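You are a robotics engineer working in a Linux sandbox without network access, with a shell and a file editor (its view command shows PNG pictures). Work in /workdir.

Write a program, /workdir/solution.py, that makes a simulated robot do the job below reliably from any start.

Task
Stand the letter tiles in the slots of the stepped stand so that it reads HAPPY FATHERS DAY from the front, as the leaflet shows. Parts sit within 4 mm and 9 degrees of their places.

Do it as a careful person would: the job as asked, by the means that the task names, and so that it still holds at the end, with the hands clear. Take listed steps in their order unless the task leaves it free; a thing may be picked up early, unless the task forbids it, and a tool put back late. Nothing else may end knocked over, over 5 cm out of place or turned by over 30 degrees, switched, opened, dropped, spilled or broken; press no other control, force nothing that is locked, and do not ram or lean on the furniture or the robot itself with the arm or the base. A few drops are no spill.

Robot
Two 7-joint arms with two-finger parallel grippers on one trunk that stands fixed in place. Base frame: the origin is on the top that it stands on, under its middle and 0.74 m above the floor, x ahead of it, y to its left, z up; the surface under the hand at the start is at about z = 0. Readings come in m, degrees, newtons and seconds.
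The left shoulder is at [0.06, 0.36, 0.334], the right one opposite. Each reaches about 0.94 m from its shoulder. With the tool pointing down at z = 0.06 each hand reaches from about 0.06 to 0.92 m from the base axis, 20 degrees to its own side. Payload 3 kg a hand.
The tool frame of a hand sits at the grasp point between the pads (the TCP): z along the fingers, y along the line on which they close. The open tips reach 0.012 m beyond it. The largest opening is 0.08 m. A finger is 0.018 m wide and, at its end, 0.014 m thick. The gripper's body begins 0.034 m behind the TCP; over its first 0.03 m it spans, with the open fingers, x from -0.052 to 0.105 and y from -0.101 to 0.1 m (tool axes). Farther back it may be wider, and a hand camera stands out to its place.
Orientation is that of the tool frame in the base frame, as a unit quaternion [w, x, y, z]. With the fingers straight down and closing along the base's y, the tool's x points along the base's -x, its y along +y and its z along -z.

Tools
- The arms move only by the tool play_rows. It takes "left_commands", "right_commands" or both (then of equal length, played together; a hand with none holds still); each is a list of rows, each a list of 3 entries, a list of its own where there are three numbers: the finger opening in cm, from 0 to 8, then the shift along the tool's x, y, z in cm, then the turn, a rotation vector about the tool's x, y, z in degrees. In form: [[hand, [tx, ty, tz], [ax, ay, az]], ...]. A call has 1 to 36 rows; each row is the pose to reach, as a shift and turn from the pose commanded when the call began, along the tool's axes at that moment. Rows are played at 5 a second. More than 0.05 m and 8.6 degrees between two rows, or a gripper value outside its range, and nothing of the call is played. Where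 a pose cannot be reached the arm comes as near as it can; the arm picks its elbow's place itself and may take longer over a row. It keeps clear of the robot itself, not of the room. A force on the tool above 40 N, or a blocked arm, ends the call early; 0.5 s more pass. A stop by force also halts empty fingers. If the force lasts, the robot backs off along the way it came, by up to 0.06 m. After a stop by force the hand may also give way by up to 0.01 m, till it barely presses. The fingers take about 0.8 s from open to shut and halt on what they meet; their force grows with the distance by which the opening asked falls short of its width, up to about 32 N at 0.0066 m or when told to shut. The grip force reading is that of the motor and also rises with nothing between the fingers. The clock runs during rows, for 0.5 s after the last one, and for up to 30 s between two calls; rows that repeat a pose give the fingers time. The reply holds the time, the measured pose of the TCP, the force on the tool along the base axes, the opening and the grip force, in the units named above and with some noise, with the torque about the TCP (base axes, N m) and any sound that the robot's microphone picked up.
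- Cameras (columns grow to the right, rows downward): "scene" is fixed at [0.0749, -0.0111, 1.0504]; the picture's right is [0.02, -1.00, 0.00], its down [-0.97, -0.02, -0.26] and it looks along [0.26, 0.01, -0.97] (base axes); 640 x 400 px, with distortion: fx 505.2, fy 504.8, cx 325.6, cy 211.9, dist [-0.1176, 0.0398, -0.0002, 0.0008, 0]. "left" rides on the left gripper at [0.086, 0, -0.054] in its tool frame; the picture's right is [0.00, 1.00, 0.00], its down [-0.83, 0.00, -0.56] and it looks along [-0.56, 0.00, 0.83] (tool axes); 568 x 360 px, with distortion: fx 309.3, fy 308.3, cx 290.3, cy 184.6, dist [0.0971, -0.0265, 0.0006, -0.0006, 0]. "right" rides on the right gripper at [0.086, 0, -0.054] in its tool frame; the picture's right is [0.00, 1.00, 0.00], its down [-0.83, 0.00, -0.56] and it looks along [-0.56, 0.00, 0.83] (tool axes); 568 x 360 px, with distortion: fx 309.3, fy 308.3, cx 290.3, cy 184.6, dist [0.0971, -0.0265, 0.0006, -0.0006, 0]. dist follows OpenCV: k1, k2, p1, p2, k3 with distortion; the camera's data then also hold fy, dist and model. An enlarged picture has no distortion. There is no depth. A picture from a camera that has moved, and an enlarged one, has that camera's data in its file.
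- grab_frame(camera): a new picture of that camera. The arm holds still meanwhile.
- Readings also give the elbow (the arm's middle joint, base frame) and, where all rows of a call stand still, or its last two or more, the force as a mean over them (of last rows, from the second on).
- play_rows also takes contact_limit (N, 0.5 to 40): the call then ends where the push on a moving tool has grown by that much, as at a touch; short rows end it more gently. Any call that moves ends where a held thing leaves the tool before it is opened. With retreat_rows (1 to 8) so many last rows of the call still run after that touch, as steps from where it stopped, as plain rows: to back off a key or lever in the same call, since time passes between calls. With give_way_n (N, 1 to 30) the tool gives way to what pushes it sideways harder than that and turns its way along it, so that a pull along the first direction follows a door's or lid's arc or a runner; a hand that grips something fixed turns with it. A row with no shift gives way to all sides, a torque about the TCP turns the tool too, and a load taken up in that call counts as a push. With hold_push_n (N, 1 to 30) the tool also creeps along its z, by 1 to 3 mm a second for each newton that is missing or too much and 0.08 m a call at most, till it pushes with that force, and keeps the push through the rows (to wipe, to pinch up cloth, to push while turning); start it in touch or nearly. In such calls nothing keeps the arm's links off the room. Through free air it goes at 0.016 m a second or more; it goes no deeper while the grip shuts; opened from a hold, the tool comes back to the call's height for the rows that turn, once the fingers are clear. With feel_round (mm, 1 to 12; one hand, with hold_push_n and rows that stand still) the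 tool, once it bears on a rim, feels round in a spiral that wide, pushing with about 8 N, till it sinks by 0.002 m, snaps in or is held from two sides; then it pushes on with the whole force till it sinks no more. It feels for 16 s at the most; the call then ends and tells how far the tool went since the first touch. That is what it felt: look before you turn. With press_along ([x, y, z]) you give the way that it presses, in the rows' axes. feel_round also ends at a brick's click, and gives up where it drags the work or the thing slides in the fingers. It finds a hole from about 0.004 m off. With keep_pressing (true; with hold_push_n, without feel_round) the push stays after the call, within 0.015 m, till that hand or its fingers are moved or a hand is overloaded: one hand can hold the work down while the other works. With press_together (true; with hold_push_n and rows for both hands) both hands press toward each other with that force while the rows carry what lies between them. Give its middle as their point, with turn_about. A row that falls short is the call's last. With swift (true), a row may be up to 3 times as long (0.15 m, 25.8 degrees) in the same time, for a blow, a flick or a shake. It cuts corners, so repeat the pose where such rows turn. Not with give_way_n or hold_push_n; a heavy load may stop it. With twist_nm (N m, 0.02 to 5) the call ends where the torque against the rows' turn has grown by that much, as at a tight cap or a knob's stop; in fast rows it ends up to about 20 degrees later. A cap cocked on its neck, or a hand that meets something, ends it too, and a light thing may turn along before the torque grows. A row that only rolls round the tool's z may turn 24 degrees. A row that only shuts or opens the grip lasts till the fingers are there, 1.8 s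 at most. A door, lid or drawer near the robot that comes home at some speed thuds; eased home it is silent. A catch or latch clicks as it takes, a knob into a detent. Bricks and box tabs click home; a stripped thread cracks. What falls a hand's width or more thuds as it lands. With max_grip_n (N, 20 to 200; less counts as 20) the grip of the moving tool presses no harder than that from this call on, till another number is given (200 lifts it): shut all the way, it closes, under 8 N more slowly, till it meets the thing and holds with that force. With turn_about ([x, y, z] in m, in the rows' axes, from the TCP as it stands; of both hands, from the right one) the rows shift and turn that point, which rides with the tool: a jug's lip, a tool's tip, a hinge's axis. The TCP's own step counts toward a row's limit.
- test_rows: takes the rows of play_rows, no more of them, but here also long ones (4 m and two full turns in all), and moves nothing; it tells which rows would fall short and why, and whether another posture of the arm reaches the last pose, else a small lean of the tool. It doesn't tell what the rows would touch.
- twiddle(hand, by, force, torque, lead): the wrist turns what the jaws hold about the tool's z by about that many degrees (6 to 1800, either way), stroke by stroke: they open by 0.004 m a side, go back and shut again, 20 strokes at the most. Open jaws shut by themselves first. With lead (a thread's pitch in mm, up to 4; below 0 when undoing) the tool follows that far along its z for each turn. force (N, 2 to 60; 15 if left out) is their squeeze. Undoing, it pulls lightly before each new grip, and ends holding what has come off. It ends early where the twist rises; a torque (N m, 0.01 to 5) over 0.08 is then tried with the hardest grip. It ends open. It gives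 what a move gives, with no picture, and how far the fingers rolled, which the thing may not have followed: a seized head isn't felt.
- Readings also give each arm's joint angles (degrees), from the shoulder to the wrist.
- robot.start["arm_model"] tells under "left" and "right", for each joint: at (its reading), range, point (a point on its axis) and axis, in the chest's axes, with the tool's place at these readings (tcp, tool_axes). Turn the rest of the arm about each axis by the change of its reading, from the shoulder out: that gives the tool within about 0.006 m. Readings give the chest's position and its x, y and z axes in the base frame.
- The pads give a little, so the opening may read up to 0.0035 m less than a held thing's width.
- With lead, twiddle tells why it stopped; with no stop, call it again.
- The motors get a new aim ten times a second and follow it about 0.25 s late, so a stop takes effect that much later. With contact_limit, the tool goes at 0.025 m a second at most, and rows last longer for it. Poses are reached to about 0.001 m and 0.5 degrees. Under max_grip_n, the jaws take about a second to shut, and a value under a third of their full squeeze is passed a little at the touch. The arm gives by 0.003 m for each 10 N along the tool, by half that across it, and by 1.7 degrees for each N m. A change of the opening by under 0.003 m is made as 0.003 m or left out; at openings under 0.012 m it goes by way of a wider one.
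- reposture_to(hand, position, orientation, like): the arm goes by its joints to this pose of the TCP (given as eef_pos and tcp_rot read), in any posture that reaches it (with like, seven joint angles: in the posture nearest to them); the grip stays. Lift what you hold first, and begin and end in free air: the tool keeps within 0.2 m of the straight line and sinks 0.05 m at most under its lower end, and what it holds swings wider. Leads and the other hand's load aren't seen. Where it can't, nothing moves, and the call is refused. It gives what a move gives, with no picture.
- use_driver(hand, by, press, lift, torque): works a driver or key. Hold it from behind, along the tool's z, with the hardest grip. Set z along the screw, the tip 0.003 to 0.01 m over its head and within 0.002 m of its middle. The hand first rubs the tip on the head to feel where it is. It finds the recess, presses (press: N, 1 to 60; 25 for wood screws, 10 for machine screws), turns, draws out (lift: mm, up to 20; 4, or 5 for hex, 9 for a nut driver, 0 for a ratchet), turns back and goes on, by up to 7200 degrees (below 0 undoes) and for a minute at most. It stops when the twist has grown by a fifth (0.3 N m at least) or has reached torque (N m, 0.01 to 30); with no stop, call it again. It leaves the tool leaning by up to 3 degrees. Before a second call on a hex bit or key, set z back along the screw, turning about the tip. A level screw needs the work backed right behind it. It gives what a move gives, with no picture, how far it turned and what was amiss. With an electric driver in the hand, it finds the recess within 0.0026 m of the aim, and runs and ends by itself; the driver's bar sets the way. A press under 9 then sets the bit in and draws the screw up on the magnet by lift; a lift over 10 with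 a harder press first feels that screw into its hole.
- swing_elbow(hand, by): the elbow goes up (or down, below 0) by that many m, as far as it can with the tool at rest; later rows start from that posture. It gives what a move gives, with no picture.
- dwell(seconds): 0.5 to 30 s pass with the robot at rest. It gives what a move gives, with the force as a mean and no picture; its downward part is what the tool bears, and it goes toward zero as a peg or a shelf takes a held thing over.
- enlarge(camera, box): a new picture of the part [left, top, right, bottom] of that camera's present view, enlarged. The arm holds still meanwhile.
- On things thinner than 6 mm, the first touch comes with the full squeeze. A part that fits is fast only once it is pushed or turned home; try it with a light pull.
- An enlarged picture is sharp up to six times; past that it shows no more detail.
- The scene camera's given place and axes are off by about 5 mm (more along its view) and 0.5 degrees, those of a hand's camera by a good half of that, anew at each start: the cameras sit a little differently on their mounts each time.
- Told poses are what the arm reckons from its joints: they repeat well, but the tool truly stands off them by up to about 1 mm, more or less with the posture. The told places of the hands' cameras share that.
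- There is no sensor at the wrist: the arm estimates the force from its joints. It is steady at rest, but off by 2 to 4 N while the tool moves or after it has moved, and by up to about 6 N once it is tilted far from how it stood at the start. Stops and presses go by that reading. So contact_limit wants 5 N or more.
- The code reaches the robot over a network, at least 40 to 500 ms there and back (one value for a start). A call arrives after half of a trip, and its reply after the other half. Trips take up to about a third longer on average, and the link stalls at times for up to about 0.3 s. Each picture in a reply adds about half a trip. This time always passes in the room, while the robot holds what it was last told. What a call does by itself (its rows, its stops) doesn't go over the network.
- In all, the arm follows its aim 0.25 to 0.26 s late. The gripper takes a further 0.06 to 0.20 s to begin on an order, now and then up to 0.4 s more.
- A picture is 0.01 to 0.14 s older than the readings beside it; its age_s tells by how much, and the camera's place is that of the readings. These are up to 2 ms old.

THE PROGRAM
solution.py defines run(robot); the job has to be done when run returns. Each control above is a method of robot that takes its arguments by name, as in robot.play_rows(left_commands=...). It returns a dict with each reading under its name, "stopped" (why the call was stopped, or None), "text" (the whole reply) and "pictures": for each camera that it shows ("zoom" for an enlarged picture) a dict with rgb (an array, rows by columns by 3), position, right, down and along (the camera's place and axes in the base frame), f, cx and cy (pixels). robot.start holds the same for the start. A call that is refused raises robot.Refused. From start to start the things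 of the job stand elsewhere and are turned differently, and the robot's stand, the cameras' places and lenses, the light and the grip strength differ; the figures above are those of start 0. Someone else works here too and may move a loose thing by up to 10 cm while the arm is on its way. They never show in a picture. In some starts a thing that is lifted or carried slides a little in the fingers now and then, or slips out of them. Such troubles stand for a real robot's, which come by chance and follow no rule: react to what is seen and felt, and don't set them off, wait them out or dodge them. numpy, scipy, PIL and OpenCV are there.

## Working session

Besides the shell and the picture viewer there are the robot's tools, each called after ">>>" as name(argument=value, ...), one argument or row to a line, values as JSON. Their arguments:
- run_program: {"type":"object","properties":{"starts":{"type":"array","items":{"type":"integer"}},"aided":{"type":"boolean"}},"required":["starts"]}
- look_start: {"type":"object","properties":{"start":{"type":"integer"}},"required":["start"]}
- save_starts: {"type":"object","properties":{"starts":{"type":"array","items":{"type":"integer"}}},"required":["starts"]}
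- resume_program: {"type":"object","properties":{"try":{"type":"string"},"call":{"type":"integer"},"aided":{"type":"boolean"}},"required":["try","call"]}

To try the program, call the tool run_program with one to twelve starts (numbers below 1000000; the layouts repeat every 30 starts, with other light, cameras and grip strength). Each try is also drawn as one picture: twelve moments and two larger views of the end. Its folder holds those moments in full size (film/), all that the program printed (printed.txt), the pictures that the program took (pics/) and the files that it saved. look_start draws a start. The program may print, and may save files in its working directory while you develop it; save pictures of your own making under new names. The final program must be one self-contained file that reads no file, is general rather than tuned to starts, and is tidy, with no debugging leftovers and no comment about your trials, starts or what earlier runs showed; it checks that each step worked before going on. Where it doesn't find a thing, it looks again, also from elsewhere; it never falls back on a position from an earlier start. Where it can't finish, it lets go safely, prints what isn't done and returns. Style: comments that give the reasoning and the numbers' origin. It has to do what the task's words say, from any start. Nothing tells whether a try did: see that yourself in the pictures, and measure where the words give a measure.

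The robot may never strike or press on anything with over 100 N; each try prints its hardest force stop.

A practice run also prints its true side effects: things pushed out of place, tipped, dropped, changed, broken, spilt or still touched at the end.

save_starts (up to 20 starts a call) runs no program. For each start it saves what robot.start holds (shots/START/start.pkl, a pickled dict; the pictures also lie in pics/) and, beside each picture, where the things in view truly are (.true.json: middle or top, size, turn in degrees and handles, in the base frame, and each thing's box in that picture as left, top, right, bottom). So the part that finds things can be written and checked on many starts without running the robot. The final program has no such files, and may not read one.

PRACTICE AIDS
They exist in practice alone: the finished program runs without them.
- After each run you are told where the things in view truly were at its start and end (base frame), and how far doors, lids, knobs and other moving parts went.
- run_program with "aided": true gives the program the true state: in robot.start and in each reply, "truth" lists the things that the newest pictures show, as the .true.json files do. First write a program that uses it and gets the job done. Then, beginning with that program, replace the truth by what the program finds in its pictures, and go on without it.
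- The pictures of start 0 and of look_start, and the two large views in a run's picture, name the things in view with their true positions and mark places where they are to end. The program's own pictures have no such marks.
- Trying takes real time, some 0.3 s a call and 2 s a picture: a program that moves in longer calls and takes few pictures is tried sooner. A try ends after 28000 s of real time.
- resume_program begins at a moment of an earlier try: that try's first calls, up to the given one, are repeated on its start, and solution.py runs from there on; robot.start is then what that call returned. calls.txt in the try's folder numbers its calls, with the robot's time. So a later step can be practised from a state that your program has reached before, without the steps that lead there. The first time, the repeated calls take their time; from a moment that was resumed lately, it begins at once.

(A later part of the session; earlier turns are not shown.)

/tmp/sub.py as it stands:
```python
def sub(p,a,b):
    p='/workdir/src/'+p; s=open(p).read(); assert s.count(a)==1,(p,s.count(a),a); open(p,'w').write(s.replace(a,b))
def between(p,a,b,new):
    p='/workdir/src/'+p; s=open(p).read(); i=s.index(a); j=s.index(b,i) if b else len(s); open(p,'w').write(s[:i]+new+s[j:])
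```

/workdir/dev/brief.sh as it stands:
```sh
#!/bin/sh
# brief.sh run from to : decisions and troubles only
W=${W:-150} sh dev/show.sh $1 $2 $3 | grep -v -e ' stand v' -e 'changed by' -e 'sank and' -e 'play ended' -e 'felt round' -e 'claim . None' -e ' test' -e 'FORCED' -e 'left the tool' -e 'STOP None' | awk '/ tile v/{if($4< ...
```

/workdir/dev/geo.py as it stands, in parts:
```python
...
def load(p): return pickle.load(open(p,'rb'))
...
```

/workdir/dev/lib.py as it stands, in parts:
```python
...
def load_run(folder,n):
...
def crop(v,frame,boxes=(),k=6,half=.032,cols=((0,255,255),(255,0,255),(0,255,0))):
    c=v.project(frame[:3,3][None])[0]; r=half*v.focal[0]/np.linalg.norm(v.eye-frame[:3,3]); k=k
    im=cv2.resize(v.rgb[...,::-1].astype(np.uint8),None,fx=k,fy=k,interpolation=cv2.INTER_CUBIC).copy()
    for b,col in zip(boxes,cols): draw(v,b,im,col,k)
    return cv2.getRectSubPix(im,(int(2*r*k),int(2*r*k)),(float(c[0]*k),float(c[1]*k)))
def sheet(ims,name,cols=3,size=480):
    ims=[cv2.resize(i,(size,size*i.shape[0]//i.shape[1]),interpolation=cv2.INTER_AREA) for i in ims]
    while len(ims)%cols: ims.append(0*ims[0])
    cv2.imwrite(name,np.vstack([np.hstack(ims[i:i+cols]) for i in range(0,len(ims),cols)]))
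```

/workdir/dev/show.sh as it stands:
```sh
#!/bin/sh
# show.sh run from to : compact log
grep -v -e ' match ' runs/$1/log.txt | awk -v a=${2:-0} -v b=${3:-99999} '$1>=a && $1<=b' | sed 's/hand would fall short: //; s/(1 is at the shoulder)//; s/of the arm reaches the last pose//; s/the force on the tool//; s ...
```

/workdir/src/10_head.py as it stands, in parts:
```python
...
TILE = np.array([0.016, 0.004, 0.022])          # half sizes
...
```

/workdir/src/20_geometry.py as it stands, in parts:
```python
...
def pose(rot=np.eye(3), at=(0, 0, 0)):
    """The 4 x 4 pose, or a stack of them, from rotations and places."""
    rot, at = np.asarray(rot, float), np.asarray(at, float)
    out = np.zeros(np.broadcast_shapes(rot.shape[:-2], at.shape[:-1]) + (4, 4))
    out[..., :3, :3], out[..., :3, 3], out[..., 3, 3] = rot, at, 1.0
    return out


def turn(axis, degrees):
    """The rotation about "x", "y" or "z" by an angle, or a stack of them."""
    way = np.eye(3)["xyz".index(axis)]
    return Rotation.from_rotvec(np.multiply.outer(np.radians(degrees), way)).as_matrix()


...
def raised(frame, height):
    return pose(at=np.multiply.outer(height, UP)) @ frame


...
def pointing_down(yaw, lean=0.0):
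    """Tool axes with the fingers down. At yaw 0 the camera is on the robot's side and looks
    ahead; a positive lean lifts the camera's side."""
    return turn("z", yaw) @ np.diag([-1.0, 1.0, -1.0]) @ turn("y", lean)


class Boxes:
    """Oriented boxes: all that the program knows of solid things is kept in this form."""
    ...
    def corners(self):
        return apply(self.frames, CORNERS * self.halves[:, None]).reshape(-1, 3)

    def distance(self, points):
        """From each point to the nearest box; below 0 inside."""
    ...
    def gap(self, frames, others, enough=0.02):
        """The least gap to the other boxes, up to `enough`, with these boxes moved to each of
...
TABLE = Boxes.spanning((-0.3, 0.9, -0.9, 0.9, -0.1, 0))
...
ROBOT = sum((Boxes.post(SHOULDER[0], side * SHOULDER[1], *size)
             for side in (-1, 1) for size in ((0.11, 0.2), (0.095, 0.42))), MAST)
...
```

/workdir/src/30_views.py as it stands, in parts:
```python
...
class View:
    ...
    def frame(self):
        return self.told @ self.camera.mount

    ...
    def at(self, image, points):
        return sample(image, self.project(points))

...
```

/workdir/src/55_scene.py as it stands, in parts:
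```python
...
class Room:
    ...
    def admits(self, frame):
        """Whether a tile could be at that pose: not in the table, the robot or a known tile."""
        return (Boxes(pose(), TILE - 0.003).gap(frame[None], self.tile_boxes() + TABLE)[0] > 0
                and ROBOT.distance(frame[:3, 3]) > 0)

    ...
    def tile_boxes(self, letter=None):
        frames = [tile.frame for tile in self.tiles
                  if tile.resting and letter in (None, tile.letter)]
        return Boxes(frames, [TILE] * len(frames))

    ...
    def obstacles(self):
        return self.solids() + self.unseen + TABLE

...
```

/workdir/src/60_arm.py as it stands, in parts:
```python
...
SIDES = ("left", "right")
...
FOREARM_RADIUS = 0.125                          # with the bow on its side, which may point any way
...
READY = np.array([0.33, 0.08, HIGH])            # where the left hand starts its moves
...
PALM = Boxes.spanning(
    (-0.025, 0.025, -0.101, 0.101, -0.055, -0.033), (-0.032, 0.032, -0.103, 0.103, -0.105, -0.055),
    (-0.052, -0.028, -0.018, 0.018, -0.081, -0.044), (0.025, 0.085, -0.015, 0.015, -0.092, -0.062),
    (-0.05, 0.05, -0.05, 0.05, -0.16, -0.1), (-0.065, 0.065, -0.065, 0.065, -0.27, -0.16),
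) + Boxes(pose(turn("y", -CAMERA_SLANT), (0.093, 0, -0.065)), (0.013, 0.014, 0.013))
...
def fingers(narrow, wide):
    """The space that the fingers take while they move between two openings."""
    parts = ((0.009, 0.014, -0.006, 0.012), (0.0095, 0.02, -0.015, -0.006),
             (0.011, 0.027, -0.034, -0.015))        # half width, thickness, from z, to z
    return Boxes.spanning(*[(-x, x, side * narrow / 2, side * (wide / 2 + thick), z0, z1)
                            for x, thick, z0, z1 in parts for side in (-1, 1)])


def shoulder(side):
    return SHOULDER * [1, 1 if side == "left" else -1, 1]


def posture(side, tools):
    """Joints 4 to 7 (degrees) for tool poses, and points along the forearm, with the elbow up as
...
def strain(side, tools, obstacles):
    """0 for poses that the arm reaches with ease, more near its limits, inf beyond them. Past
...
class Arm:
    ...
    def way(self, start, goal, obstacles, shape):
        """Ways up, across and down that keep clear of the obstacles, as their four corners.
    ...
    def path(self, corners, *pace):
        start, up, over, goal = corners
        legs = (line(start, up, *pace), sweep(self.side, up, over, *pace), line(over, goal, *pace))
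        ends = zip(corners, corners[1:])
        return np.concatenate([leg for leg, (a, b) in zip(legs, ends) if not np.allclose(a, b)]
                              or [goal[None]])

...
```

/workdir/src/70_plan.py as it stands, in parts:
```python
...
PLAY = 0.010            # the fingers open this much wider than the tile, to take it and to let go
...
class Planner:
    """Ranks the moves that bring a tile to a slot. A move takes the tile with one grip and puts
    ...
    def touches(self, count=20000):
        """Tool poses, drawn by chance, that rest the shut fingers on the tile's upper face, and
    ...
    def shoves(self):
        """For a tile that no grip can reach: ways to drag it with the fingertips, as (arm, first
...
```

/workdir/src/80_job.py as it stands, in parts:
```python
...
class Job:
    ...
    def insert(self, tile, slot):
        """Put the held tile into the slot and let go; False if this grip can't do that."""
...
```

>>> run_program(
  starts=[145,146,147,148,149,142],
  aided=true,
)

```text
start 145: the program ran to its end; ended at 1521 s after 740 calls; force stops 0; side effects: none; picture: runs/028_start145/film.png
truly, at the start (base frame, m): letter stand middle [0.274, -0.032, 0.039], turned 172.0 degrees; letter tile middle [0.25, 0.168, 0.027], turned -90.0 degrees; letter tile middle [0.335, -0.351, 0.027], turned -90.0 degrees; letter tile middle [0.42, 0.261, 0.027], turned -90.0 degrees; letter tile middle [0.25, -0.32, 0.027], turned -90.0 degrees; letter tile middle [0.25, 0.23, 0.027], turned -90.0 degrees; letter tile middle [0.25, -0.258, 0.027], turned -90.0 degrees; letter tile middle [0.335, 0.168, 0.027], turned -90.0 degrees; letter tile middle [0.335, -0.289, 0.027], turned -90.0 degrees; letter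 tile middle [0.335, 0.23, 0.027], turned -90.0 degrees; letter tile middle [0.42, -0.289, 0.027], turned -90.0 degrees; letter tile middle [0.335, 0.292, 0.027], turned -90.0 degrees; letter tile middle [0.25, -0.382, 0.027], turned -90.0 degrees; letter tile middle [0.42, 0.199, 0.027], turned -90.0 degrees; letter tile middle [0.25, 0.292, 0.027], turned -90.0 degrees; letter tile middle [0.42, -0.351, 0.027], turned -90.0 degrees
truly, at the end (base frame, m): letter stand middle [0.273, -0.031, 0.039], turned 172.0 degrees; letter tile middle [0.275, -0.024, 0.061], turned 172.0 degrees; letter tile middle [0.281, 0.022, 0.033], turned 172.0 degrees; letter tile middle [0.229, -0.063, 0.089], turned 172.0 degrees; letter tile middle [0.268, -0.069, 0.089], turned 172.0 degrees; letter tile middle [0.189, -0.058, 0.089], turned 172.0 degrees; letter tile middle [0.393, -0.04, 0.061], turned 172.0 degrees; letter tile middle [0.307, -0.075, 0.089], turned 172.0 degrees; letter tile middle [0.314, -0.029, 0.061], turned 172.0 degrees; letter tile middle [0.347, -0.08, 0.089], turned 173.0 degrees; letter tile middle [0.235, -0.018, 0.061], turned 172.0 degrees; letter tile middle [0.195, -0.012, 0.061], turned 173.0 degrees; letter tile middle [0.155, -0.006, 0.061], turned 172.0 degrees; letter tile middle [0.32, 0.016, 0.033], turned 172.0 degrees; letter tile middle [0.353, -0.035, 0.061], turned 172.0 degrees; letter tile middle [0.241, 0.028, 0.033], turned 172.0 degrees
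HAPPY, letter 2: the tile left the fingers
FATHERS, letter 1: the tile left the fingers
FATHERS, letter 2: the tile left the fingers
FATHERS, letter 4: the tile left the fingers
The stand reads HAPPY FATHERS DAY
clock 1521 cpu 242 pics 123

start 146: the program ran to its end; ended at 2149 s after 917 calls; force stops 0; side effects: none; picture: runs/028_start146/film.png
truly, at the start (base frame, m): letter stand middle [0.369, 0.018, 0.039], turned -83.0 degrees; letter tile middle [0.25, 0.218, 0.027], turned -90.0 degrees; letter tile middle [0.335, -0.301, 0.027], turned -90.0 degrees; letter tile middle [0.42, 0.311, 0.027], turned -90.0 degrees; letter tile middle [0.25, -0.27, 0.027], turned -90.0 degrees; letter tile middle [0.25, 0.28, 0.027], turned -90.0 degrees; letter tile middle [0.25, -0.208, 0.027], turned -90.0 degrees; letter tile middle [0.335, 0.218, 0.027], turned -90.0 degrees; letter tile middle [0.335, -0.239, 0.027], turned -90.0 degrees; letter tile middle [0.335, 0.28, 0.027], turned -90.0 degrees; letter tile middle [0.42, -0.239, 0.027], turned -90.0 degrees; letter tile middle [0.335, 0.342, 0.027], turned -90.0 degrees; letter tile middle [0.25, -0.332, 0.027], turned -90.0 degrees; letter tile middle [0.42, 0.249, 0.027], turned -90.0 degrees; letter tile middle [0.25, 0.342, 0.027], turned -90.0 degrees; letter tile middle [0.42, -0.301, 0.027], turned -90.0 degrees
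truly, at the end (base frame, m): letter stand middle [0.368, 0.017, 0.039], turned -84.0 degrees; letter tile middle [0.397, 0.101, 0.089], turned -85.0 degrees; letter tile middle [0.351, 0.096, 0.061], turned -84.0 degrees; letter tile middle [0.41, -0.019, 0.089], turned -84.0 degrees; letter tile middle [0.406, 0.021, 0.089], turned -84.0 degrees; letter tile middle [0.415, -0.058, 0.089], turned -84.0 degrees; letter tile middle [0.347, 0.135, 0.061], turned -83.0 degrees; letter tile middle [0.315, 0.011, 0.033], turned -84.0 degrees; letter tile middle [0.356, 0.057, 0.061], turned -84.0 degrees; letter tile middle [0.361, 0.016, 0.061], turned -84.0 degrees; letter tile middle [0.365, -0.024, 0.061], turned -84.0 degrees; letter tile middle [0.335, 0.004, 0.038], turned -167.0 degrees; letter tile middle [0.373, -0.102, 0.061], turned -84.0 degrees; letter tile middle [0.31, 0.052, 0.033], turned -84.0 degrees; letter tile middle [0.402, 0.062, 0.089], turned -83.0 degrees; letter tile middle [0.319, -0.028, 0.033], turned -84.0 degrees
FATHERS, letter 1: the tile left the fingers
FATHERS, letter 1: the F needs another grip
FATHERS, letter 5: the tile left the fingers
FATHERS, letter 6: the tile left the fingers
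FATHERS, letter 6: the R isn't to be seen
FATHERS, letter 6: the R isn't to be seen
DAY, letter 2: the tile left the fingers
Not in place: R of FATHERS
clock 2149 cpu 387 pics 161

start 147: the program ran to its end; ended at 2098 s after 1032 calls; force stops 0; side effects: none; picture: runs/028_start147/film.png
truly, at the start (base frame, m): letter stand middle [0.305, 0.014, 0.039], turned -74.0 degrees; letter tile middle [0.25, 0.218, 0.027], turned -90.0 degrees; letter tile middle [0.335, -0.301, 0.027], turned -90.0 degrees; letter tile middle [0.42, 0.311, 0.027], turned -90.0 degrees; letter tile middle [0.25, -0.27, 0.027], turned -90.0 degrees; letter tile middle [0.25, 0.28, 0.027], turned -90.0 degrees; letter tile middle [0.25, -0.208, 0.027], turned -90.0 degrees; letter tile middle [0.335, 0.218, 0.027], turned -90.0 degrees; letter tile middle [0.335, -0.239, 0.027], turned -90.0 degrees; letter tile middle [0.335, 0.28, 0.027], turned -90.0 degrees; letter tile middle [0.42, -0.239, 0.027], turned -90.0 degrees; letter tile middle [0.335, 0.342, 0.027], turned -90.0 degrees; letter tile middle [0.25, -0.332, 0.027], turned -90.0 degrees; letter tile middle [0.42, 0.249, 0.027], turned -90.0 degrees; letter tile middle [0.25, 0.342, 0.027], turned -90.0 degrees; letter tile middle [0.42, -0.301, 0.027], turned -90.0 degrees
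truly, at the end (base frame, m): letter stand middle [0.305, 0.014, 0.039], turned -74.0 degrees; letter tile middle [0.183, 0.391, 0.004], turned 36.0 degrees; letter tile middle [0.274, 0.088, 0.061], turned -74.0 degrees; letter tile middle [0.352, -0.014, 0.089], turned -74.0 degrees; letter tile middle [0.341, 0.025, 0.089], turned -74.0 degrees; letter tile middle [0.364, -0.053, 0.089], turned -73.0 degrees; letter tile middle [0.263, 0.126, 0.061], turned -73.0 degrees; letter tile middle [0.253, -0.002, 0.033], turned -74.0 degrees; letter tile middle [0.286, 0.049, 0.061], turned -74.0 degrees; letter tile middle [0.319, 0.101, 0.089], turned -74.0 degrees; letter tile middle [0.308, -0.027, 0.061], turned -74.0 degrees; letter tile middle [0.319, -0.065, 0.061], turned -73.0 degrees; letter tile middle [0.33, -0.104, 0.061], turned -74.0 degrees; letter tile middle [0.242, 0.037, 0.033], turned -74.0 degrees; letter tile middle [0.33, 0.063, 0.089], turned -74.0 degrees; letter tile middle [0.264, -0.04, 0.033], turned -74.0 degrees
HAPPY, letter 3: the tile left the fingers
FATHERS, letter 1: the F didn't stay where it was put
FATHERS, letter 7: the tile left the fingers
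FATHERS, letter 4: the tile left the fingers
DAY, letter 2: the tile left the fingers
FATHERS, letter 4: the H isn't to be seen
Not in place: H of FATHERS
clock 2098 cpu 465 pics 182

start 148: the program ran to its end; ended at 2168 s after 1061 calls; force stops 0; side effects: none; picture: runs/028_start148/film.png
truly, at the start (base frame, m): letter stand middle [0.346, 0.0, 0.039], turned -106.0 degrees; letter tile middle [0.25, 0.218, 0.027], turned -90.0 degrees; letter tile middle [0.335, -0.301, 0.027], turned -90.0 degrees; letter tile middle [0.42, 0.311, 0.027], turned -90.0 degrees; letter tile middle [0.25, -0.27, 0.027], turned -90.0 degrees; letter tile middle [0.25, 0.28, 0.027], turned -90.0 degrees; letter tile middle [0.25, -0.208, 0.027], turned -90.0 degrees; letter tile middle [0.335, 0.218, 0.027], turned -90.0 degrees; letter tile middle [0.335, -0.239, 0.027], turned -90.0 degrees; letter tile middle [0.335, 0.28, 0.027], turned -90.0 degrees; letter tile middle [0.42, -0.239, 0.027], turned -90.0 degrees; letter tile middle [0.335, 0.342, 0.027], turned -90.0 degrees; letter tile middle [0.25, -0.332, 0.027], turned -90.0 degrees; letter tile middle [0.42, 0.249, 0.027], turned -90.0 degrees; letter tile middle [0.25, 0.342, 0.027], turned -90.0 degrees; letter tile middle [0.42, -0.301, 0.027], turned -90.0 degrees
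truly, at the end (base frame, m): letter stand middle [0.346, 0.0, 0.039], turned -106.0 degrees; letter tile middle [0.339, 0.002, 0.061], turned -106.0 degrees; letter tile middle [0.36, 0.079, 0.061], turned -105.0 degrees; letter tile middle [0.372, -0.049, 0.089], turned -106.0 degrees; letter tile middle [0.383, -0.01, 0.089], turned -105.0 degrees; letter tile middle [0.362, -0.088, 0.089], turned -106.0 degrees; letter tile middle [0.371, 0.118, 0.061], turned -106.0 degrees; letter tile middle [0.294, 0.014, 0.033], turned -106.0 degrees; letter tile middle [0.35, 0.04, 0.061], turned -106.0 degrees; letter tile middle [0.405, 0.067, 0.089], turned -106.0 degrees; letter tile middle [0.328, -0.036, 0.061], turned -105.0 degrees; letter tile middle [0.317, -0.074, 0.061], turned -105.0 degrees; letter tile middle [0.307, -0.113, 0.061], turned -105.0 degrees; letter tile middle [0.305, 0.053, 0.033], turned -104.0 degrees; letter tile middle [0.393, 0.028, 0.089], turned -106.0 degrees; letter tile middle [0.284, -0.024, 0.033], turned -106.0 degrees
HAPPY, letter 1: the tile left the fingers
HAPPY, letter 4: the tile left the fingers
FATHERS, letter 3: the tile left the fingers
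FATHERS, letter 4: the tile left the fingers
The stand reads HAPPY FATHERS DAY
clock 2168 cpu 401 pics 166

start 149: the program ran to its end; ended at 1560 s after 762 calls; force stops 0; side effects: none; picture: runs/028_start149/film.png
truly, at the start (base frame, m): letter stand middle [0.342, -0.045, 0.039], turned 16.0 degrees; letter tile middle [0.25, 0.168, 0.027], turned -90.0 degrees; letter tile middle [0.335, -0.351, 0.027], turned -90.0 degrees; letter tile middle [0.42, 0.261, 0.027], turned -90.0 degrees; letter tile middle [0.25, -0.32, 0.027], turned -90.0 degrees; letter tile middle [0.25, 0.23, 0.027], turned -90.0 degrees; letter tile middle [0.25, -0.258, 0.027], turned -90.0 degrees; letter tile middle [0.335, 0.168, 0.027], turned -90.0 degrees; letter tile middle [0.335, -0.289, 0.027], turned -90.0 degrees; letter tile middle [0.335, 0.23, 0.027], turned -90.0 degrees; letter tile middle [0.42, -0.289, 0.027], turned -90.0 degrees; letter tile middle [0.335, 0.292, 0.027], turned -90.0 degrees; letter tile middle [0.25, -0.382, 0.027], turned -90.0 degrees; letter tile middle [0.42, 0.199, 0.027], turned -90.0 degrees; letter tile middle [0.25, 0.292, 0.027], turned -90.0 degrees; letter tile middle [0.42, -0.351, 0.027], turned -90.0 degrees
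truly, at the end (base frame, m): letter stand middle [0.342, -0.044, 0.039], turned 16.0 degrees; letter tile middle [0.344, -0.052, 0.061], turned 15.0 degrees; letter tile middle [0.357, -0.096, 0.033], turned 16.0 degrees; letter tile middle [0.37, 0.003, 0.089], turned 16.0 degrees; letter tile middle [0.332, -0.008, 0.089], turned 16.0 degrees; letter tile middle [0.396, -0.086, 0.033], turned 15.0 degrees; letter tile middle [0.229, -0.084, 0.061], turned 16.0 degrees; letter tile middle [0.268, -0.074, 0.061], turned 16.0 degrees; letter tile middle [0.306, -0.063, 0.061], turned 16.0 degrees; letter tile middle [0.255, -0.029, 0.089], turned 16.0 degrees; letter tile middle [0.383, -0.041, 0.061], turned 15.0 degrees; letter tile middle [0.421, -0.031, 0.061], turned 15.0 degrees; letter tile middle [0.46, -0.02, 0.061], turned 16.0 degrees; letter tile middle [0.318, -0.107, 0.033], turned 16.0 degrees; letter tile middle [0.293, -0.018, 0.089], turned 15.0 degrees; letter tile middle [0.409, 0.014, 0.089], turned 16.0 degrees
HAPPY, letter 3: the tile left the fingers
HAPPY, letter 5: the tile left the fingers
FATHERS, letter 7: the tile left the fingers
DAY, letter 2: the tile left the fingers
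The stand reads HAPPY FATHERS DAY
clock 1560 cpu 256 pics 127

start 142: the program ran to its end; ended at 2030 s after 929 calls; force stops 0; side effects: none; picture: runs/028_start142/film.png
truly, at the start (base frame, m): letter stand middle [0.343, 0.039, 0.039], turned 82.0 degrees; letter tile middle [0.2, 0.268, 0.027], turned -90.0 degrees; letter tile middle [0.285, -0.251, 0.027], turned -90.0 degrees; letter tile middle [0.37, 0.361, 0.027], turned -90.0 degrees; letter tile middle [0.2, -0.22, 0.027], turned -90.0 degrees; letter tile middle [0.2, 0.33, 0.027], turned -90.0 degrees; letter tile middle [0.2, -0.158, 0.027], turned -90.0 degrees; letter tile middle [0.285, 0.268, 0.027], turned -90.0 degrees; letter tile middle [0.285, -0.189, 0.027], turned -90.0 degrees; letter tile middle [0.285, 0.33, 0.027], turned -90.0 degrees; letter tile middle [0.37, -0.189, 0.027], turned -90.0 degrees; letter tile middle [0.285, 0.392, 0.027], turned -90.0 degrees; letter tile middle [0.2, -0.282, 0.027], turned -90.0 degrees; letter tile middle [0.37, 0.299, 0.027], turned -90.0 degrees; letter tile middle [0.37, -0.251, 0.027], turned -90.0 degrees; leaflet middle [0.554, -0.06, 0.133], turned -92.0 degrees
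truly, at the end (base frame, m): letter stand middle [0.343, 0.039, 0.039], turned 82.0 degrees; letter tile middle [0.294, -0.034, 0.089], turned 81.0 degrees; letter tile middle [0.339, -0.042, 0.061], turned 82.0 degrees; letter tile middle [0.312, 0.083, 0.089], turned 82.0 degrees; letter tile middle [0.305, 0.044, 0.089], turned 81.0 degrees; letter tile middle [0.402, 0.07, 0.033], turned 82.0 degrees; letter tile middle [0.333, -0.081, 0.061], turned 82.0 degrees; letter tile middle [0.299, 0.005, 0.089], turned 82.0 degrees; letter tile middle [0.345, -0.002, 0.061], turned 82.0 degrees; letter tile middle [0.351, 0.038, 0.061], turned 82.0 degrees; letter tile middle [0.357, 0.077, 0.061], turned 83.0 degrees; letter tile middle [0.363, 0.117, 0.061], turned 82.0 degrees; letter tile middle [0.369, 0.156, 0.061], turned 82.0 degrees; letter tile middle [0.39, -0.009, 0.033], turned 82.0 degrees; letter tile middle [0.396, 0.031, 0.033], turned 82.0 degrees; letter tile middle [0.317, 0.123, 0.089], turned 82.0 degrees
HAPPY, letter 5: the tile left the fingers
FATHERS, letter 3: the tile left the fingers
FATHERS, letter 3: the tile left the fingers
FATHERS, letter 3: the tile left the fingers
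FATHERS, letter 7: the tile left the fingers
FATHERS, letter 4: the tile left the fingers
The stand reads HAPPY FATHERS DAY
clock 2030 cpu 332 pics 146
```

```bash
cd /workdir
W=130 sh dev/brief.sh 028_start146 900 1700 | grep -v -e claim -e release | head -40; echo; W=130 sh dev/brief.sh 028_start147 850 2100 | grep -v -e claim -e release | head -50
```

```text
 912 INSPECT True
 912 (1, 0) F [520 -311 16] z[5 -9 0] y[9 5 0] read right y 30 blind g811 slot
 955 tile v66 0.45 [0.7 0.2 0.1] [0 0.4 0 ]
 955 tile v66 0.45 [0.5 0.2 0.2] [0 0.9 0 ]
 965 tile v67 0.45 [0.2 0.1 -0.6] [0 0.1 0 ]
 965 tile v67 0.50 [-0.4 0.1 -0.2] [0 1.8 0 ]
 990 (1, 2) T [336 -238 27] z[0 0 10] y[10 0 0] read left x 0 front g309 slot
 1031 (1, 4) E [421 -238 27] z[0 0 10] y[10 0 0] read left x 0 front g309 slot
 1054 DROP 4 12 [402 -165 167] z[0 0 -10] y[0 10 0]
 1056 MISHAP the tile left the fingers
 1075 search E ['0.58 [479 -229 16]']
 1112 search E ['0.99 [481 -229 4]']
 1112 FOUND E [481 -229 4] z[6 8 0] y[0 0 -10] True err [1 1 0] tilt 90/90
 1138 (1, 4) E [481 -229 4] z[6 8 0] y[0 0 -10] read right x 0 front g1 [520 -311 4] z[5 -9 0] y[0
 1203 (1, 4) E [520 -310 4] z[5 -9 0] y[0 0 -10] read right x 30 blind g101 [520 -311 22] z[0 0 10
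 1283 (1, 4) E [520 -310 22] z[0 0 10] y[0 10 0] read right x 0 front g309 slot
 1336 (1, 6) S [251 -331 27] z[0 0 10] y[10 0 0] left x 0 blind g331 slot
 1348 tile v90 0.61 [0.4 0.7 0 ] [0 0 0.3]
 1387 (1, 1) A [336 -300 27] z[0 0 10] y[10 0 0] read left y 10 blind g827 slot
 1442 (1, 3) H [335 280 27] z[0 0 10] y[10 0 0] read right y 0 blind g752 slot
 1483 (1, 5) R [334 342 27] z[0 0 10] y[10 0 0] read right y 0 blind g749 slot
 1507 DROP 8 21 [347 188 174] z[0 0 -10] y[-10 0 0]
 1509 MISHAP the tile left the fingers
 1528 search R []
 1662 MISHAP the R isn't to be seen
 1683 search R []

 854 search S ['0.94 [279 -323 18]']
 854 FOUND S [279 -323 18] z[10 -2 0] y[0 0 -10] True err [-1 -1 0] tilt 90/90
 878 (1, 6) S [279 -323 18] z[10 -2 0] y[0 0 -10] read left x 30 blind g100 slot
 918 tile v82 0.51 [0.3 -0.1 0.1] [0.1 0.2 0.1]
 924 tile v83 0.68 [-0.2 -1 -0.4] [-2.3 0.5 0.1]
 924 (1, 1) A [334 -302 27] z[0 0 10] y[10 0 0] read left y 10 blind g826 slot
 980 (1, 3) H [250 218 27] z[0 0 10] y[10 0 0] right y 0 blind g752 slot
 999 DROP 0 11 [250 217 167] z[0 0 -10] y[-10 0 0]
 1000 MISHAP the tile left the fingers
 1018 search H ['0.71 [186 378 23]', '0.44 [201 329 93]']
 1047 search H ['0.99 [183 391 4]']
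 1047 FOUND H [183 391 4] z[-6 8 0] y[0 0 -10] True err [0 0 0] tilt 90/90
 1047 none (1, 3) [183 391 4] z[-6 8 0] y[0 0 -10]
 1047 MAKE_WAY None
 1047 SHOVE False [183 391 4] z[-6 8 0] y[0 0 -10]
 1085 search H ['0.59 [183 391 4]']
 1149 search H ['0.97 [183 391 4]']
 1149 FOUND H [183 391 4] z[-6 8 0] y[0 0 -10] True err [0 0 0] tilt 90/90
 1149 none (1, 3) [183 391 4] z[-6 8 0] y[0 0 -10]
 1149 MAKE_WAY None
 1149 SHOVE False [183 391 4] z[-6 8 0] y[0 0 -10]
 1187 search H ['0.72 [183 391 4]', '0.38 [248 406 121]']
 1232 search H ['0.97 [183 391 4]']
 1232 FOUND H [183 391 4] z[-6 8 0] y[0 0 -10] True err [0 0 0] tilt 90/90
 1232 none (1, 3) [183 391 4] z[-6 8 0] y[0 0 -10]
 1232 MAKE_WAY None
 1232 SHOVE False [183 391 4] z[-6 8 0] y[0 0 -10]
 1269 search H ['0.69 [183 391 4]']
 1325 search H ['0.97 [183 391 4]']
 1325 FOUND H [183 391 4] z[-6 8 0] y[0 0 -10] True err [0 0 0] tilt 90/90
 1325 (1, 5) R [334 342 27] z[0 0 10] y[10 0 0] read right y 0 blind g752 slot
 1369 (2, 0) D [419 249 27] z[0 0 10] y[10 0 0] read right x 0 front g309 slot
 1416 (2, 2) Y [420 -301 27] z[0 0 10] y[10 0 0] read left x 0 front g309 slot
 1465 (2, 1) A [334 218 27] z[0 0 10] y[10 0 0] read right x 30 front g320 slot
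 1483 DROP 0 12 [336 218 176] z[-5 0 -9] y[0 10 0]
 1485 MISHAP the tile left the fingers
 1501 search A []
 1516 search A ['0.48 [369 405 16]', '0.43 [333 379 99]']
 1561 search A ['0.89 [379 405 4]']
 1561 FOUND A [379 405 4] z[0 10 0] y[0 0 -10] True err [0 0 0] tilt 90/90
 1585 (2, 1) A [379 405 4] z[0 10 0] y[0 0 -10] read left x 10 front g76 [520 234 4] z[0 10 0] y[0
 1643 (2, 1) A [520 235 4] z[0 10 0] y[0 0 -10] read left x 30 blind g101 [540 314 22] z[0 0 10] y[
 1706 (2, 1) A [540 313 22] z[0 0 10] y[5 9 0] read left x 0 front g308 slot
 1750 INSPECT True
 1750 none (1, 3) [183 391 4] z[-6 8 0] y[0 0 -10]
 1750 MAKE_WAY None
 1750 SHOVE False [183 391 4] z[-6 8 0] y[0 0 -10]
 1774 search H []
 1815 search H ['0.84 [236 386 80]', '0.62 [255 384 104]']
 1839 search H []
```

```bash
cd /workdir && cat > /tmp/v1.py <<'E'
exec(open('/workdir/dev/lib.py').read())
import re
ims=[]
def first(F,t):
    for l in open(F+'/log.txt'):
        m=re.search(r'^ *(\d+) +stand v(\d+)',l)
        if m and int(m[1])>=t: return int(m[2])
F='runs/028_start146'; n=first(F,1509); print(n)
for k in (n,n+1,n+2):
    v,r=load_run(F,k); v.rgb=255*(v.rgb/255)**.7; T=pose(at=(.335,.004,.038)); ims.append(crop(v,T,[],k=4,half=.09)); 
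    print([ (t['centre'],t['tilt'],t['yaw']) for t in v.d['truth'] if 'tile' in t['name'] and np.linalg.norm(np.array(t['centre'])-T[:3,3])<.03], v.eye)
F='runs/028_start147'; n=first(F,1000); print(n)
for k in (n+3,n+4,n+5):
    v,r=load_run(F,k); ims.append(crop(v,pose(at=(.183,.391,.004)),[],k=3,half=.09))
sheet(ims,'/tmp/a.png',3,400)
E
python3 /tmp/v1.py
```

```text
104
[] [0.253 0.001 0.547]
[] [0.296 0.182 0.333]
[] [0.337 0.055 0.332]
89
```

View /tmp/a.png

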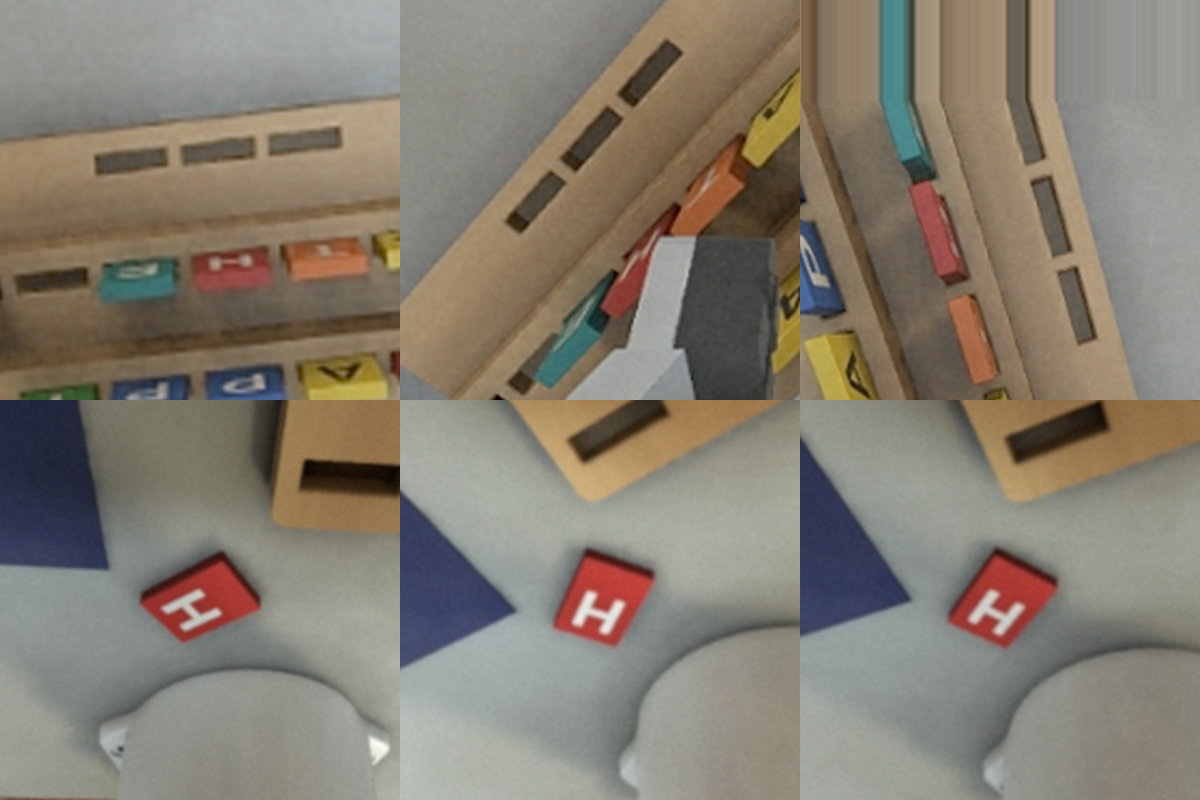

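```bash
cd /workdir; cat > /tmp/v4.py <<'E'
exec(open('/workdir/dev/lib.py').read())
F='runs/028_start146'; last=None
for n in range(103,162):
    d=pickle.load(open(f'{F}/v{n:03d}.pkl','rb')); K=np.array([t['frame'][:3,3] for t in d['room']['tiles'] if t['resting'] or t['letter']!='R'])
    odd=[(t['centre'],t['tilt']) for t in d['truth'] or [] if 'tile' in t['name'] and np.linalg.norm(K-t['centre'],axis=1).min()>.012]
    if odd and odd!=last: print(n,d['side'],d['tool'][:3,3],round(d['width'],3),odd); last=odd
E
python3 /tmp/v4.py; W=110 sh dev/show.sh 028_start146 1500 2150 | grep -v -e 'claim . None' | grep -e STOP -e MISHAP -e CHOOSE -e INSPECT -e DROP -e search -e FOUND| uniq -f1 | head -30
```

```text
138 right [0.31  0.051 0.172] 0.031 [([0.311, 0.051, 0.145], 1)]
139 right [0.31  0.051 0.074] 0.031 [([0.31, 0.05, 0.048], 0)]
142 left [ 0.32  -0.028  0.166] 0.031 [([0.318, -0.03, 0.146], 1)]
143 left [ 0.319 -0.027  0.068] 0.031 [([0.319, -0.027, 0.048], 1)]
146 right [0.314 0.001 0.464] 0.044 [([0.321, 0.047, 0.044], 0), ([0.335, 0.004, 0.038], 90)]
152 left [0.321 0.047 0.131] 0.042 [([0.335, 0.004, 0.038], 90)]
153 left [ 0.326 -0.06   0.175] 0.031 [([0.397, 0.101, 0.089], 0), ([0.351, 0.096, 0.061], 0), ([0.347, 0.135, 0.061], 0), ([0.325, -0.06, 0.148], 0), ([0.335, 0.004, 0.038], 90), ([0.31, 0.052, 0.033], 0), ([0.402, 0.062, 0.089], 0)]
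154 left [0.316 0.    0.464] 0.031 [([0.397, 0.101, 0.089], 0), ([0.351, 0.096, 0.061], 0), ([0.347, 0.135, 0.061], 0), ([0.308, 0.0, 0.438], 11), ([0.335, 0.004, 0.038], 90), ([0.31, 0.052, 0.033], 0), ([0.402, 0.062, 0.089], 0)]
155 left [0.316 0.011 0.174] 0.031 [([0.314, 0.011, 0.147], 0), ([0.335, 0.004, 0.038], 90)]
156 left [0.316 0.011 0.075] 0.031 [([0.315, 0.011, 0.048], 0), ([0.335, 0.004, 0.038], 90)]
157 left [0.316 0.013 0.128] 0.042 [([0.335, 0.004, 0.038], 90)]
 1507 DROP 8 21 [347. 188. 174.] z[ -0. 0. -10.] y[-10. -0. 0.]
 1509 STOP None thud
 1509 MISHAP the tile left the fingers
 1528 search R []
 1662 MISHAP the R isn't to be seen
 1683 search R []
 1780 search R ['0.85 [313. 235. 94.]']
 1820 search R []
 1858 MISHAP the R isn't to be seen
 1858 CHOOSE none (1, 5) None
 1865 CHOOSE (2, 0) D [419. 250. 27.] z[ 0. 0. 10.] y[10. -0. 0.] read right x lean 0 front g308 slot
 1918 CHOOSE (2, 2) Y [ 421. -299. 27.] z[ 0. 0. 10.] y[10. -0. 0.] read left x lean 0 front g309 slot
 1959 STOP changed by as much as was asked; the com None
 1964 STOP it sank and bears again, or is held from None
 1978 CHOOSE (2, 1) A [335. 218. 27.] z[ 0. 0. 10.] y[10. 0. 0.] read right x lean 10 front g310 slot
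 2002 DROP 9 11 [316. 50. 175.] z[ 2. 0. -10.] y[-1. 10. 0.]
 2003 STOP None thud
 2003 MISHAP the tile left the fingers
 2021 search A ['0.91 [321. 46. 44.]']
 2049 search A ['0.99 [321. 47. 43.]']
 2049 FOUND A [321. 47. 43.] z[ 0. -0. 10.] y[10. 0. -0.] False err [ 0. -0. -1.] tilt 0/0
 2075 CHOOSE (2, 1) A [321. 47. 43.] z[ 0. -0. 10.] y[10. 0. -0.] left x lean 10 front g312 slot
 2124 CHOOSE none (1, 5) None
 2132 INSPECT True
 2132 CHOOSE none (1, 5) None
 2141 INSPECT True
```

```bash
cd /workdir && cat > /tmp/v1.py <<'E'
exec(open('/workdir/dev/lib.py').read())
F='runs/028_start146'; ims=[]; T=pose(at=(.335,.218,.03))
for k in range(104,146):
    v,r=load_run(F,k)
    near=[(t['centre'],t['tilt'],t['yaw']) for t in v.d['truth'] if 'tile' in t['name'] and np.linalg.norm(np.array(t['centre'])-T[:3,3])<.03]
    if len(near)>1 and v.at(v.valid,T[None,:3,3])[0]>.5:
        if k in (105,106) or k>128: print(k,near)
        if k in (105,106,133,134,135,136,144,145): ims.append(crop(v,T,[],k=4,half=.05))
sheet(ims[:8],'/tmp/a.png',4,300)
E
python3 /tmp/v1.py; grep -e 'match' runs/028_start146/log.txt | awk '$1==1528 || $1==1820' | cut -c1-90 | head -12
```

```text
105 [([0.33, 0.218, 0.027], 17, -90.0), ([0.339, 0.221, 0.036], 19, -101.0)]
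106 [([0.33, 0.218, 0.027], 17, -90.0), ([0.339, 0.221, 0.036], 19, -101.0)]
129 [([0.33, 0.218, 0.027], 17, -90.0), ([0.339, 0.221, 0.036], 19, -101.0)]
130 [([0.33, 0.218, 0.027], 17, -90.0), ([0.339, 0.221, 0.036], 19, -101.0)]
131 [([0.33, 0.218, 0.027], 17, -90.0), ([0.339, 0.221, 0.036], 19, -101.0)]
132 [([0.33, 0.218, 0.027], 17, -90.0), ([0.339, 0.221, 0.036], 19, -101.0)]
138 [([0.33, 0.218, 0.027], 17, -90.0), ([0.339, 0.221, 0.036], 19, -101.0)]
140 [([0.33, 0.218, 0.027], 17, -90.0), ([0.339, 0.221, 0.036], 19, -101.0)]
145 [([0.33, 0.218, 0.027], 17, -90.0), ([0.339, 0.221, 0.036], 19, -101.0)]
  1528   match [105, 106] 0.00 [338. 217.  36.] z[  0.  -0. -10.] y[10. -2.  0.]
  1528   match [105, 106] 0.00 [339. 221.  36.] z[-3.  1.  9.] y[-9.  2. -3.]
  1528   match [105, 106] 0.00 [338. 217.  36.] z[ 0. -0. 10.] y[-10.   2.   0.]
  1528   match [105, 106] 0.00 [339. 217.  36.] z[ 0.  0. 10.] y[-10.   2.   0.]
  1528   match [105, 106] 0.00 [337. 216.  40.] z[-4. -1.  9.] y[-9.  2. -3.]
  1528   match [105, 106] 0.00 [339. 217.  36.] z[-0.  0. 10.] y[-10.   2.   0.]
  1528   match [105, 106] 0.00 [339. 217.  36.] z[  0.  -0. -10.] y[10. -2.  0.]
  1528   match [105, 106] 0.00 [339. 222.  36.] z[ 3. -1. -9.] y[ 9. -2.  3.]
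  1528   match [105, 106] 0.00 [339. 217.  36.] z[  0.  -0. -10.] y[10. -2. -0.]
  1528   match [105, 106] 0.00 [339. 217.  36.] z[  0.  -0. -10.] y[10. -2.  0.]
  1528   match [105, 106] 0.00 [339. 221.  37.] z[ 3. -1. -9.] y[ 9. -2.  3.]
  1528   match [105, 106] 0.00 [339. 217.  36.] z[  0.  -0. -10.] y[10. -2. -0.]
```

```bash
cd /workdir && python3 - <<'E'
import sys; sys.path.insert(0,'/tmp')
from sub import *
between('55_scene.py','    def admits(','    def woodwork','''    def admits(self, frame):
        """Whether a tile could be at that pose: not in the table or the robot, nor with its
        middle deep in a known tile. It may overlap one, which it may have tilted as it fell."""
        middle = frame[:3, 3]
        return (Boxes(frame, TILE).corners()[:, 2].min() > -0.003 and ROBOT.distance(middle) > 0
                and self.tile_boxes().distance(middle) > -0.002)

''')
E
cat > /tmp/s2.py <<'E'
exec(open('/workdir/dev/lib.py').read())
F='runs/028_start147'
v,r=load_run(F,96); t=[t for t in r.tiles if t.letter=='H' and not t.slot][0]; print(t.frame[:3,3],t.resting)
t.resting=True; pl=Planner(r,t,(1,3))
tools,lean=pl.touches(); shape=PALM+fingers(0,0)
g1=shape.gap(tools,pl.obstacles,.005)>.0015; g2=shape.gap(tools,ROBOT,.005)>.0015
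print(len(tools),g1.sum(),g2.sum(),(g1&g2).sum()); T=tools[g1&g2]
for s in SIDES:
    q,fa=posture(s,T); st=strain(s,T,pl.obstacles); print(s,np.isfinite(st).sum(),'q4',np.percentile(q[0],(0,50,100)).round(),'ok4',((q[0]>45)&(q[0]<166)).sum(),'q5',(q[1]<100).sum(),'room',(pl.obstacles.distance(fa).min(0)>FOREARM_RADIUS).sum())
sh=pl.shoves(); print(len(sh))
class A(Arm):
    def __init__(s,side): s.side=side
shape=PALM+fingers(0,PLAY)
for side,a,b in sh[:8]:
    arm=A(SIDES[side]); ready=pose(pointing_down(0),READY*np.sign(shoulder(arm.side)))
    print(side,(a[:3,3]*1000).round(),(a[:3,2]).round(1),((b-a)[:3,3]*1000).round(),'gap',shape.gap(np.array([a,raised(a,.12)]),ROBOT).round(4),len(list(arm.way(ready,a,pl.obstacles,shape))),len(list(arm.way(a,b,pl.obstacles,shape))), posture(arm.side,a[None])[0].ravel().round())
E
python3 /tmp/s2.py
```

```text
[0.183 0.391 0.004] False
11841 5636 63 1
left 0 q4 [173. 173. 173.] ok4 0 q5 1 room 1
right 0 q4 [27. 27. 27.] ok4 0 q5 1 room 1
0
```

```bash
cd /workdir && cat > /tmp/s3.py <<'E'
exec(open('/workdir/dev/lib.py').read())
F='runs/028_start147'
v,r=load_run(F,96); t=[t for t in r.tiles if t.letter=='H' and not t.slot][0]
t.resting=True; pl=Planner(r,t,(1,3)); shape=PALM+fingers(0,0)
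def post(x,y,rad,h,n): return Boxes(pose(turn('z',np.arange(n)*180/n),(x,y,h/2)),[(rad,np.tan(np.pi/2/n)*rad,h/2)]*n)
for nm,R in(('now',ROBOT),('12gon',post(.06,.36,.106,.2,6)+post(.06,.36,.092,.42,6))):
    t0=time.time(); T=[]
    for k in range(10):
        tools,lean=pl.touches(); tools=tools[shape.gap(tools,TABLE,.002)>.0015]; tools=tools[shape.gap(tools,R,.002)>.0015]; T.append(tools)
    T=np.concatenate(T); n=len(T); T=T[shape.gap(T,pl.obstacles,.002)>.0015]
    print(nm,n,len(T),time.time()-t0)
    for s in SIDES:
        q,fa=posture(s,T); st=strain(s,T,pl.obstacles); print(s,np.isfinite(st).sum(),'q4',np.percentile(q[0],(0,10,50,90,100)).round(),'ok4',((q[0]>45)&(q[0]<166)).sum(),'q5',(q[1]<100).sum(),'room',(pl.obstacles.distance(fa).min(0)>FOREARM_RADIUS).sum())
        for a in T[np.isfinite(st)][:3]: print('   ',a[:3,3],a[:3,2].round(2),a[:3,0].round(2),posture(s,a[None])[0].ravel().round())
E
python3 /tmp/s3.py
```

```text
now 46 12 2.7091870307922363
left 0 q4 [173. 173. 174. 175. 175.] ok4 0 q5 12 room 12
right 3 q4 [27. 27. 27. 60. 66.] ok4 3 q5 12 room 12
    [0.195 0.399 0.026] [-0.59  0.25 -0.77] [ 0.8   0.09 -0.59] [  62.   48.   58. -137.]
    [0.194 0.399 0.026] [-0.54  0.28 -0.8 ] [ 0.84  0.07 -0.54] [  66.   48.   53. -137.]
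    [0.193 0.398 0.026] [-0.6   0.13 -0.79] [ 0.79  0.17 -0.58] [  50.   42.   68. -137.]
12gon 164 63 2.296142101287842
left 3 q4 [164. 172. 175. 177. 178.] ok4 3 q5 63 room 63
    [0.194 0.379 0.025] [-0.73 -0.32 -0.61] [-0.64  0.01  0.77] [164.  10.  50. -17.]
    [0.177 0.411 0.025] [-0.6  -0.55 -0.57] [-0.24 -0.56  0.79] [164.  14.  52.  11.]
    [0.187 0.403 0.025] [-0.59 -0.55 -0.59] [-0.23 -0.59  0.78] [164.  18.  51.  11.]
right 14 q4 [27. 27. 27. 59. 65.] ok4 14 q5 63 room 63
    [0.19  0.394 0.026] [-0.54  0.2  -0.82] [ 0.84  0.09 -0.53] [  63.   45.   57. -137.]
    [0.187 0.405 0.026] [-0.55  0.2  -0.81] [ 0.84  0.12 -0.53] [  57.   44.   59. -137.]
    [0.191 0.391 0.026] [-0.57  0.2  -0.8 ] [ 0.82  0.1  -0.56] [  63.   46.   59. -137.]
```

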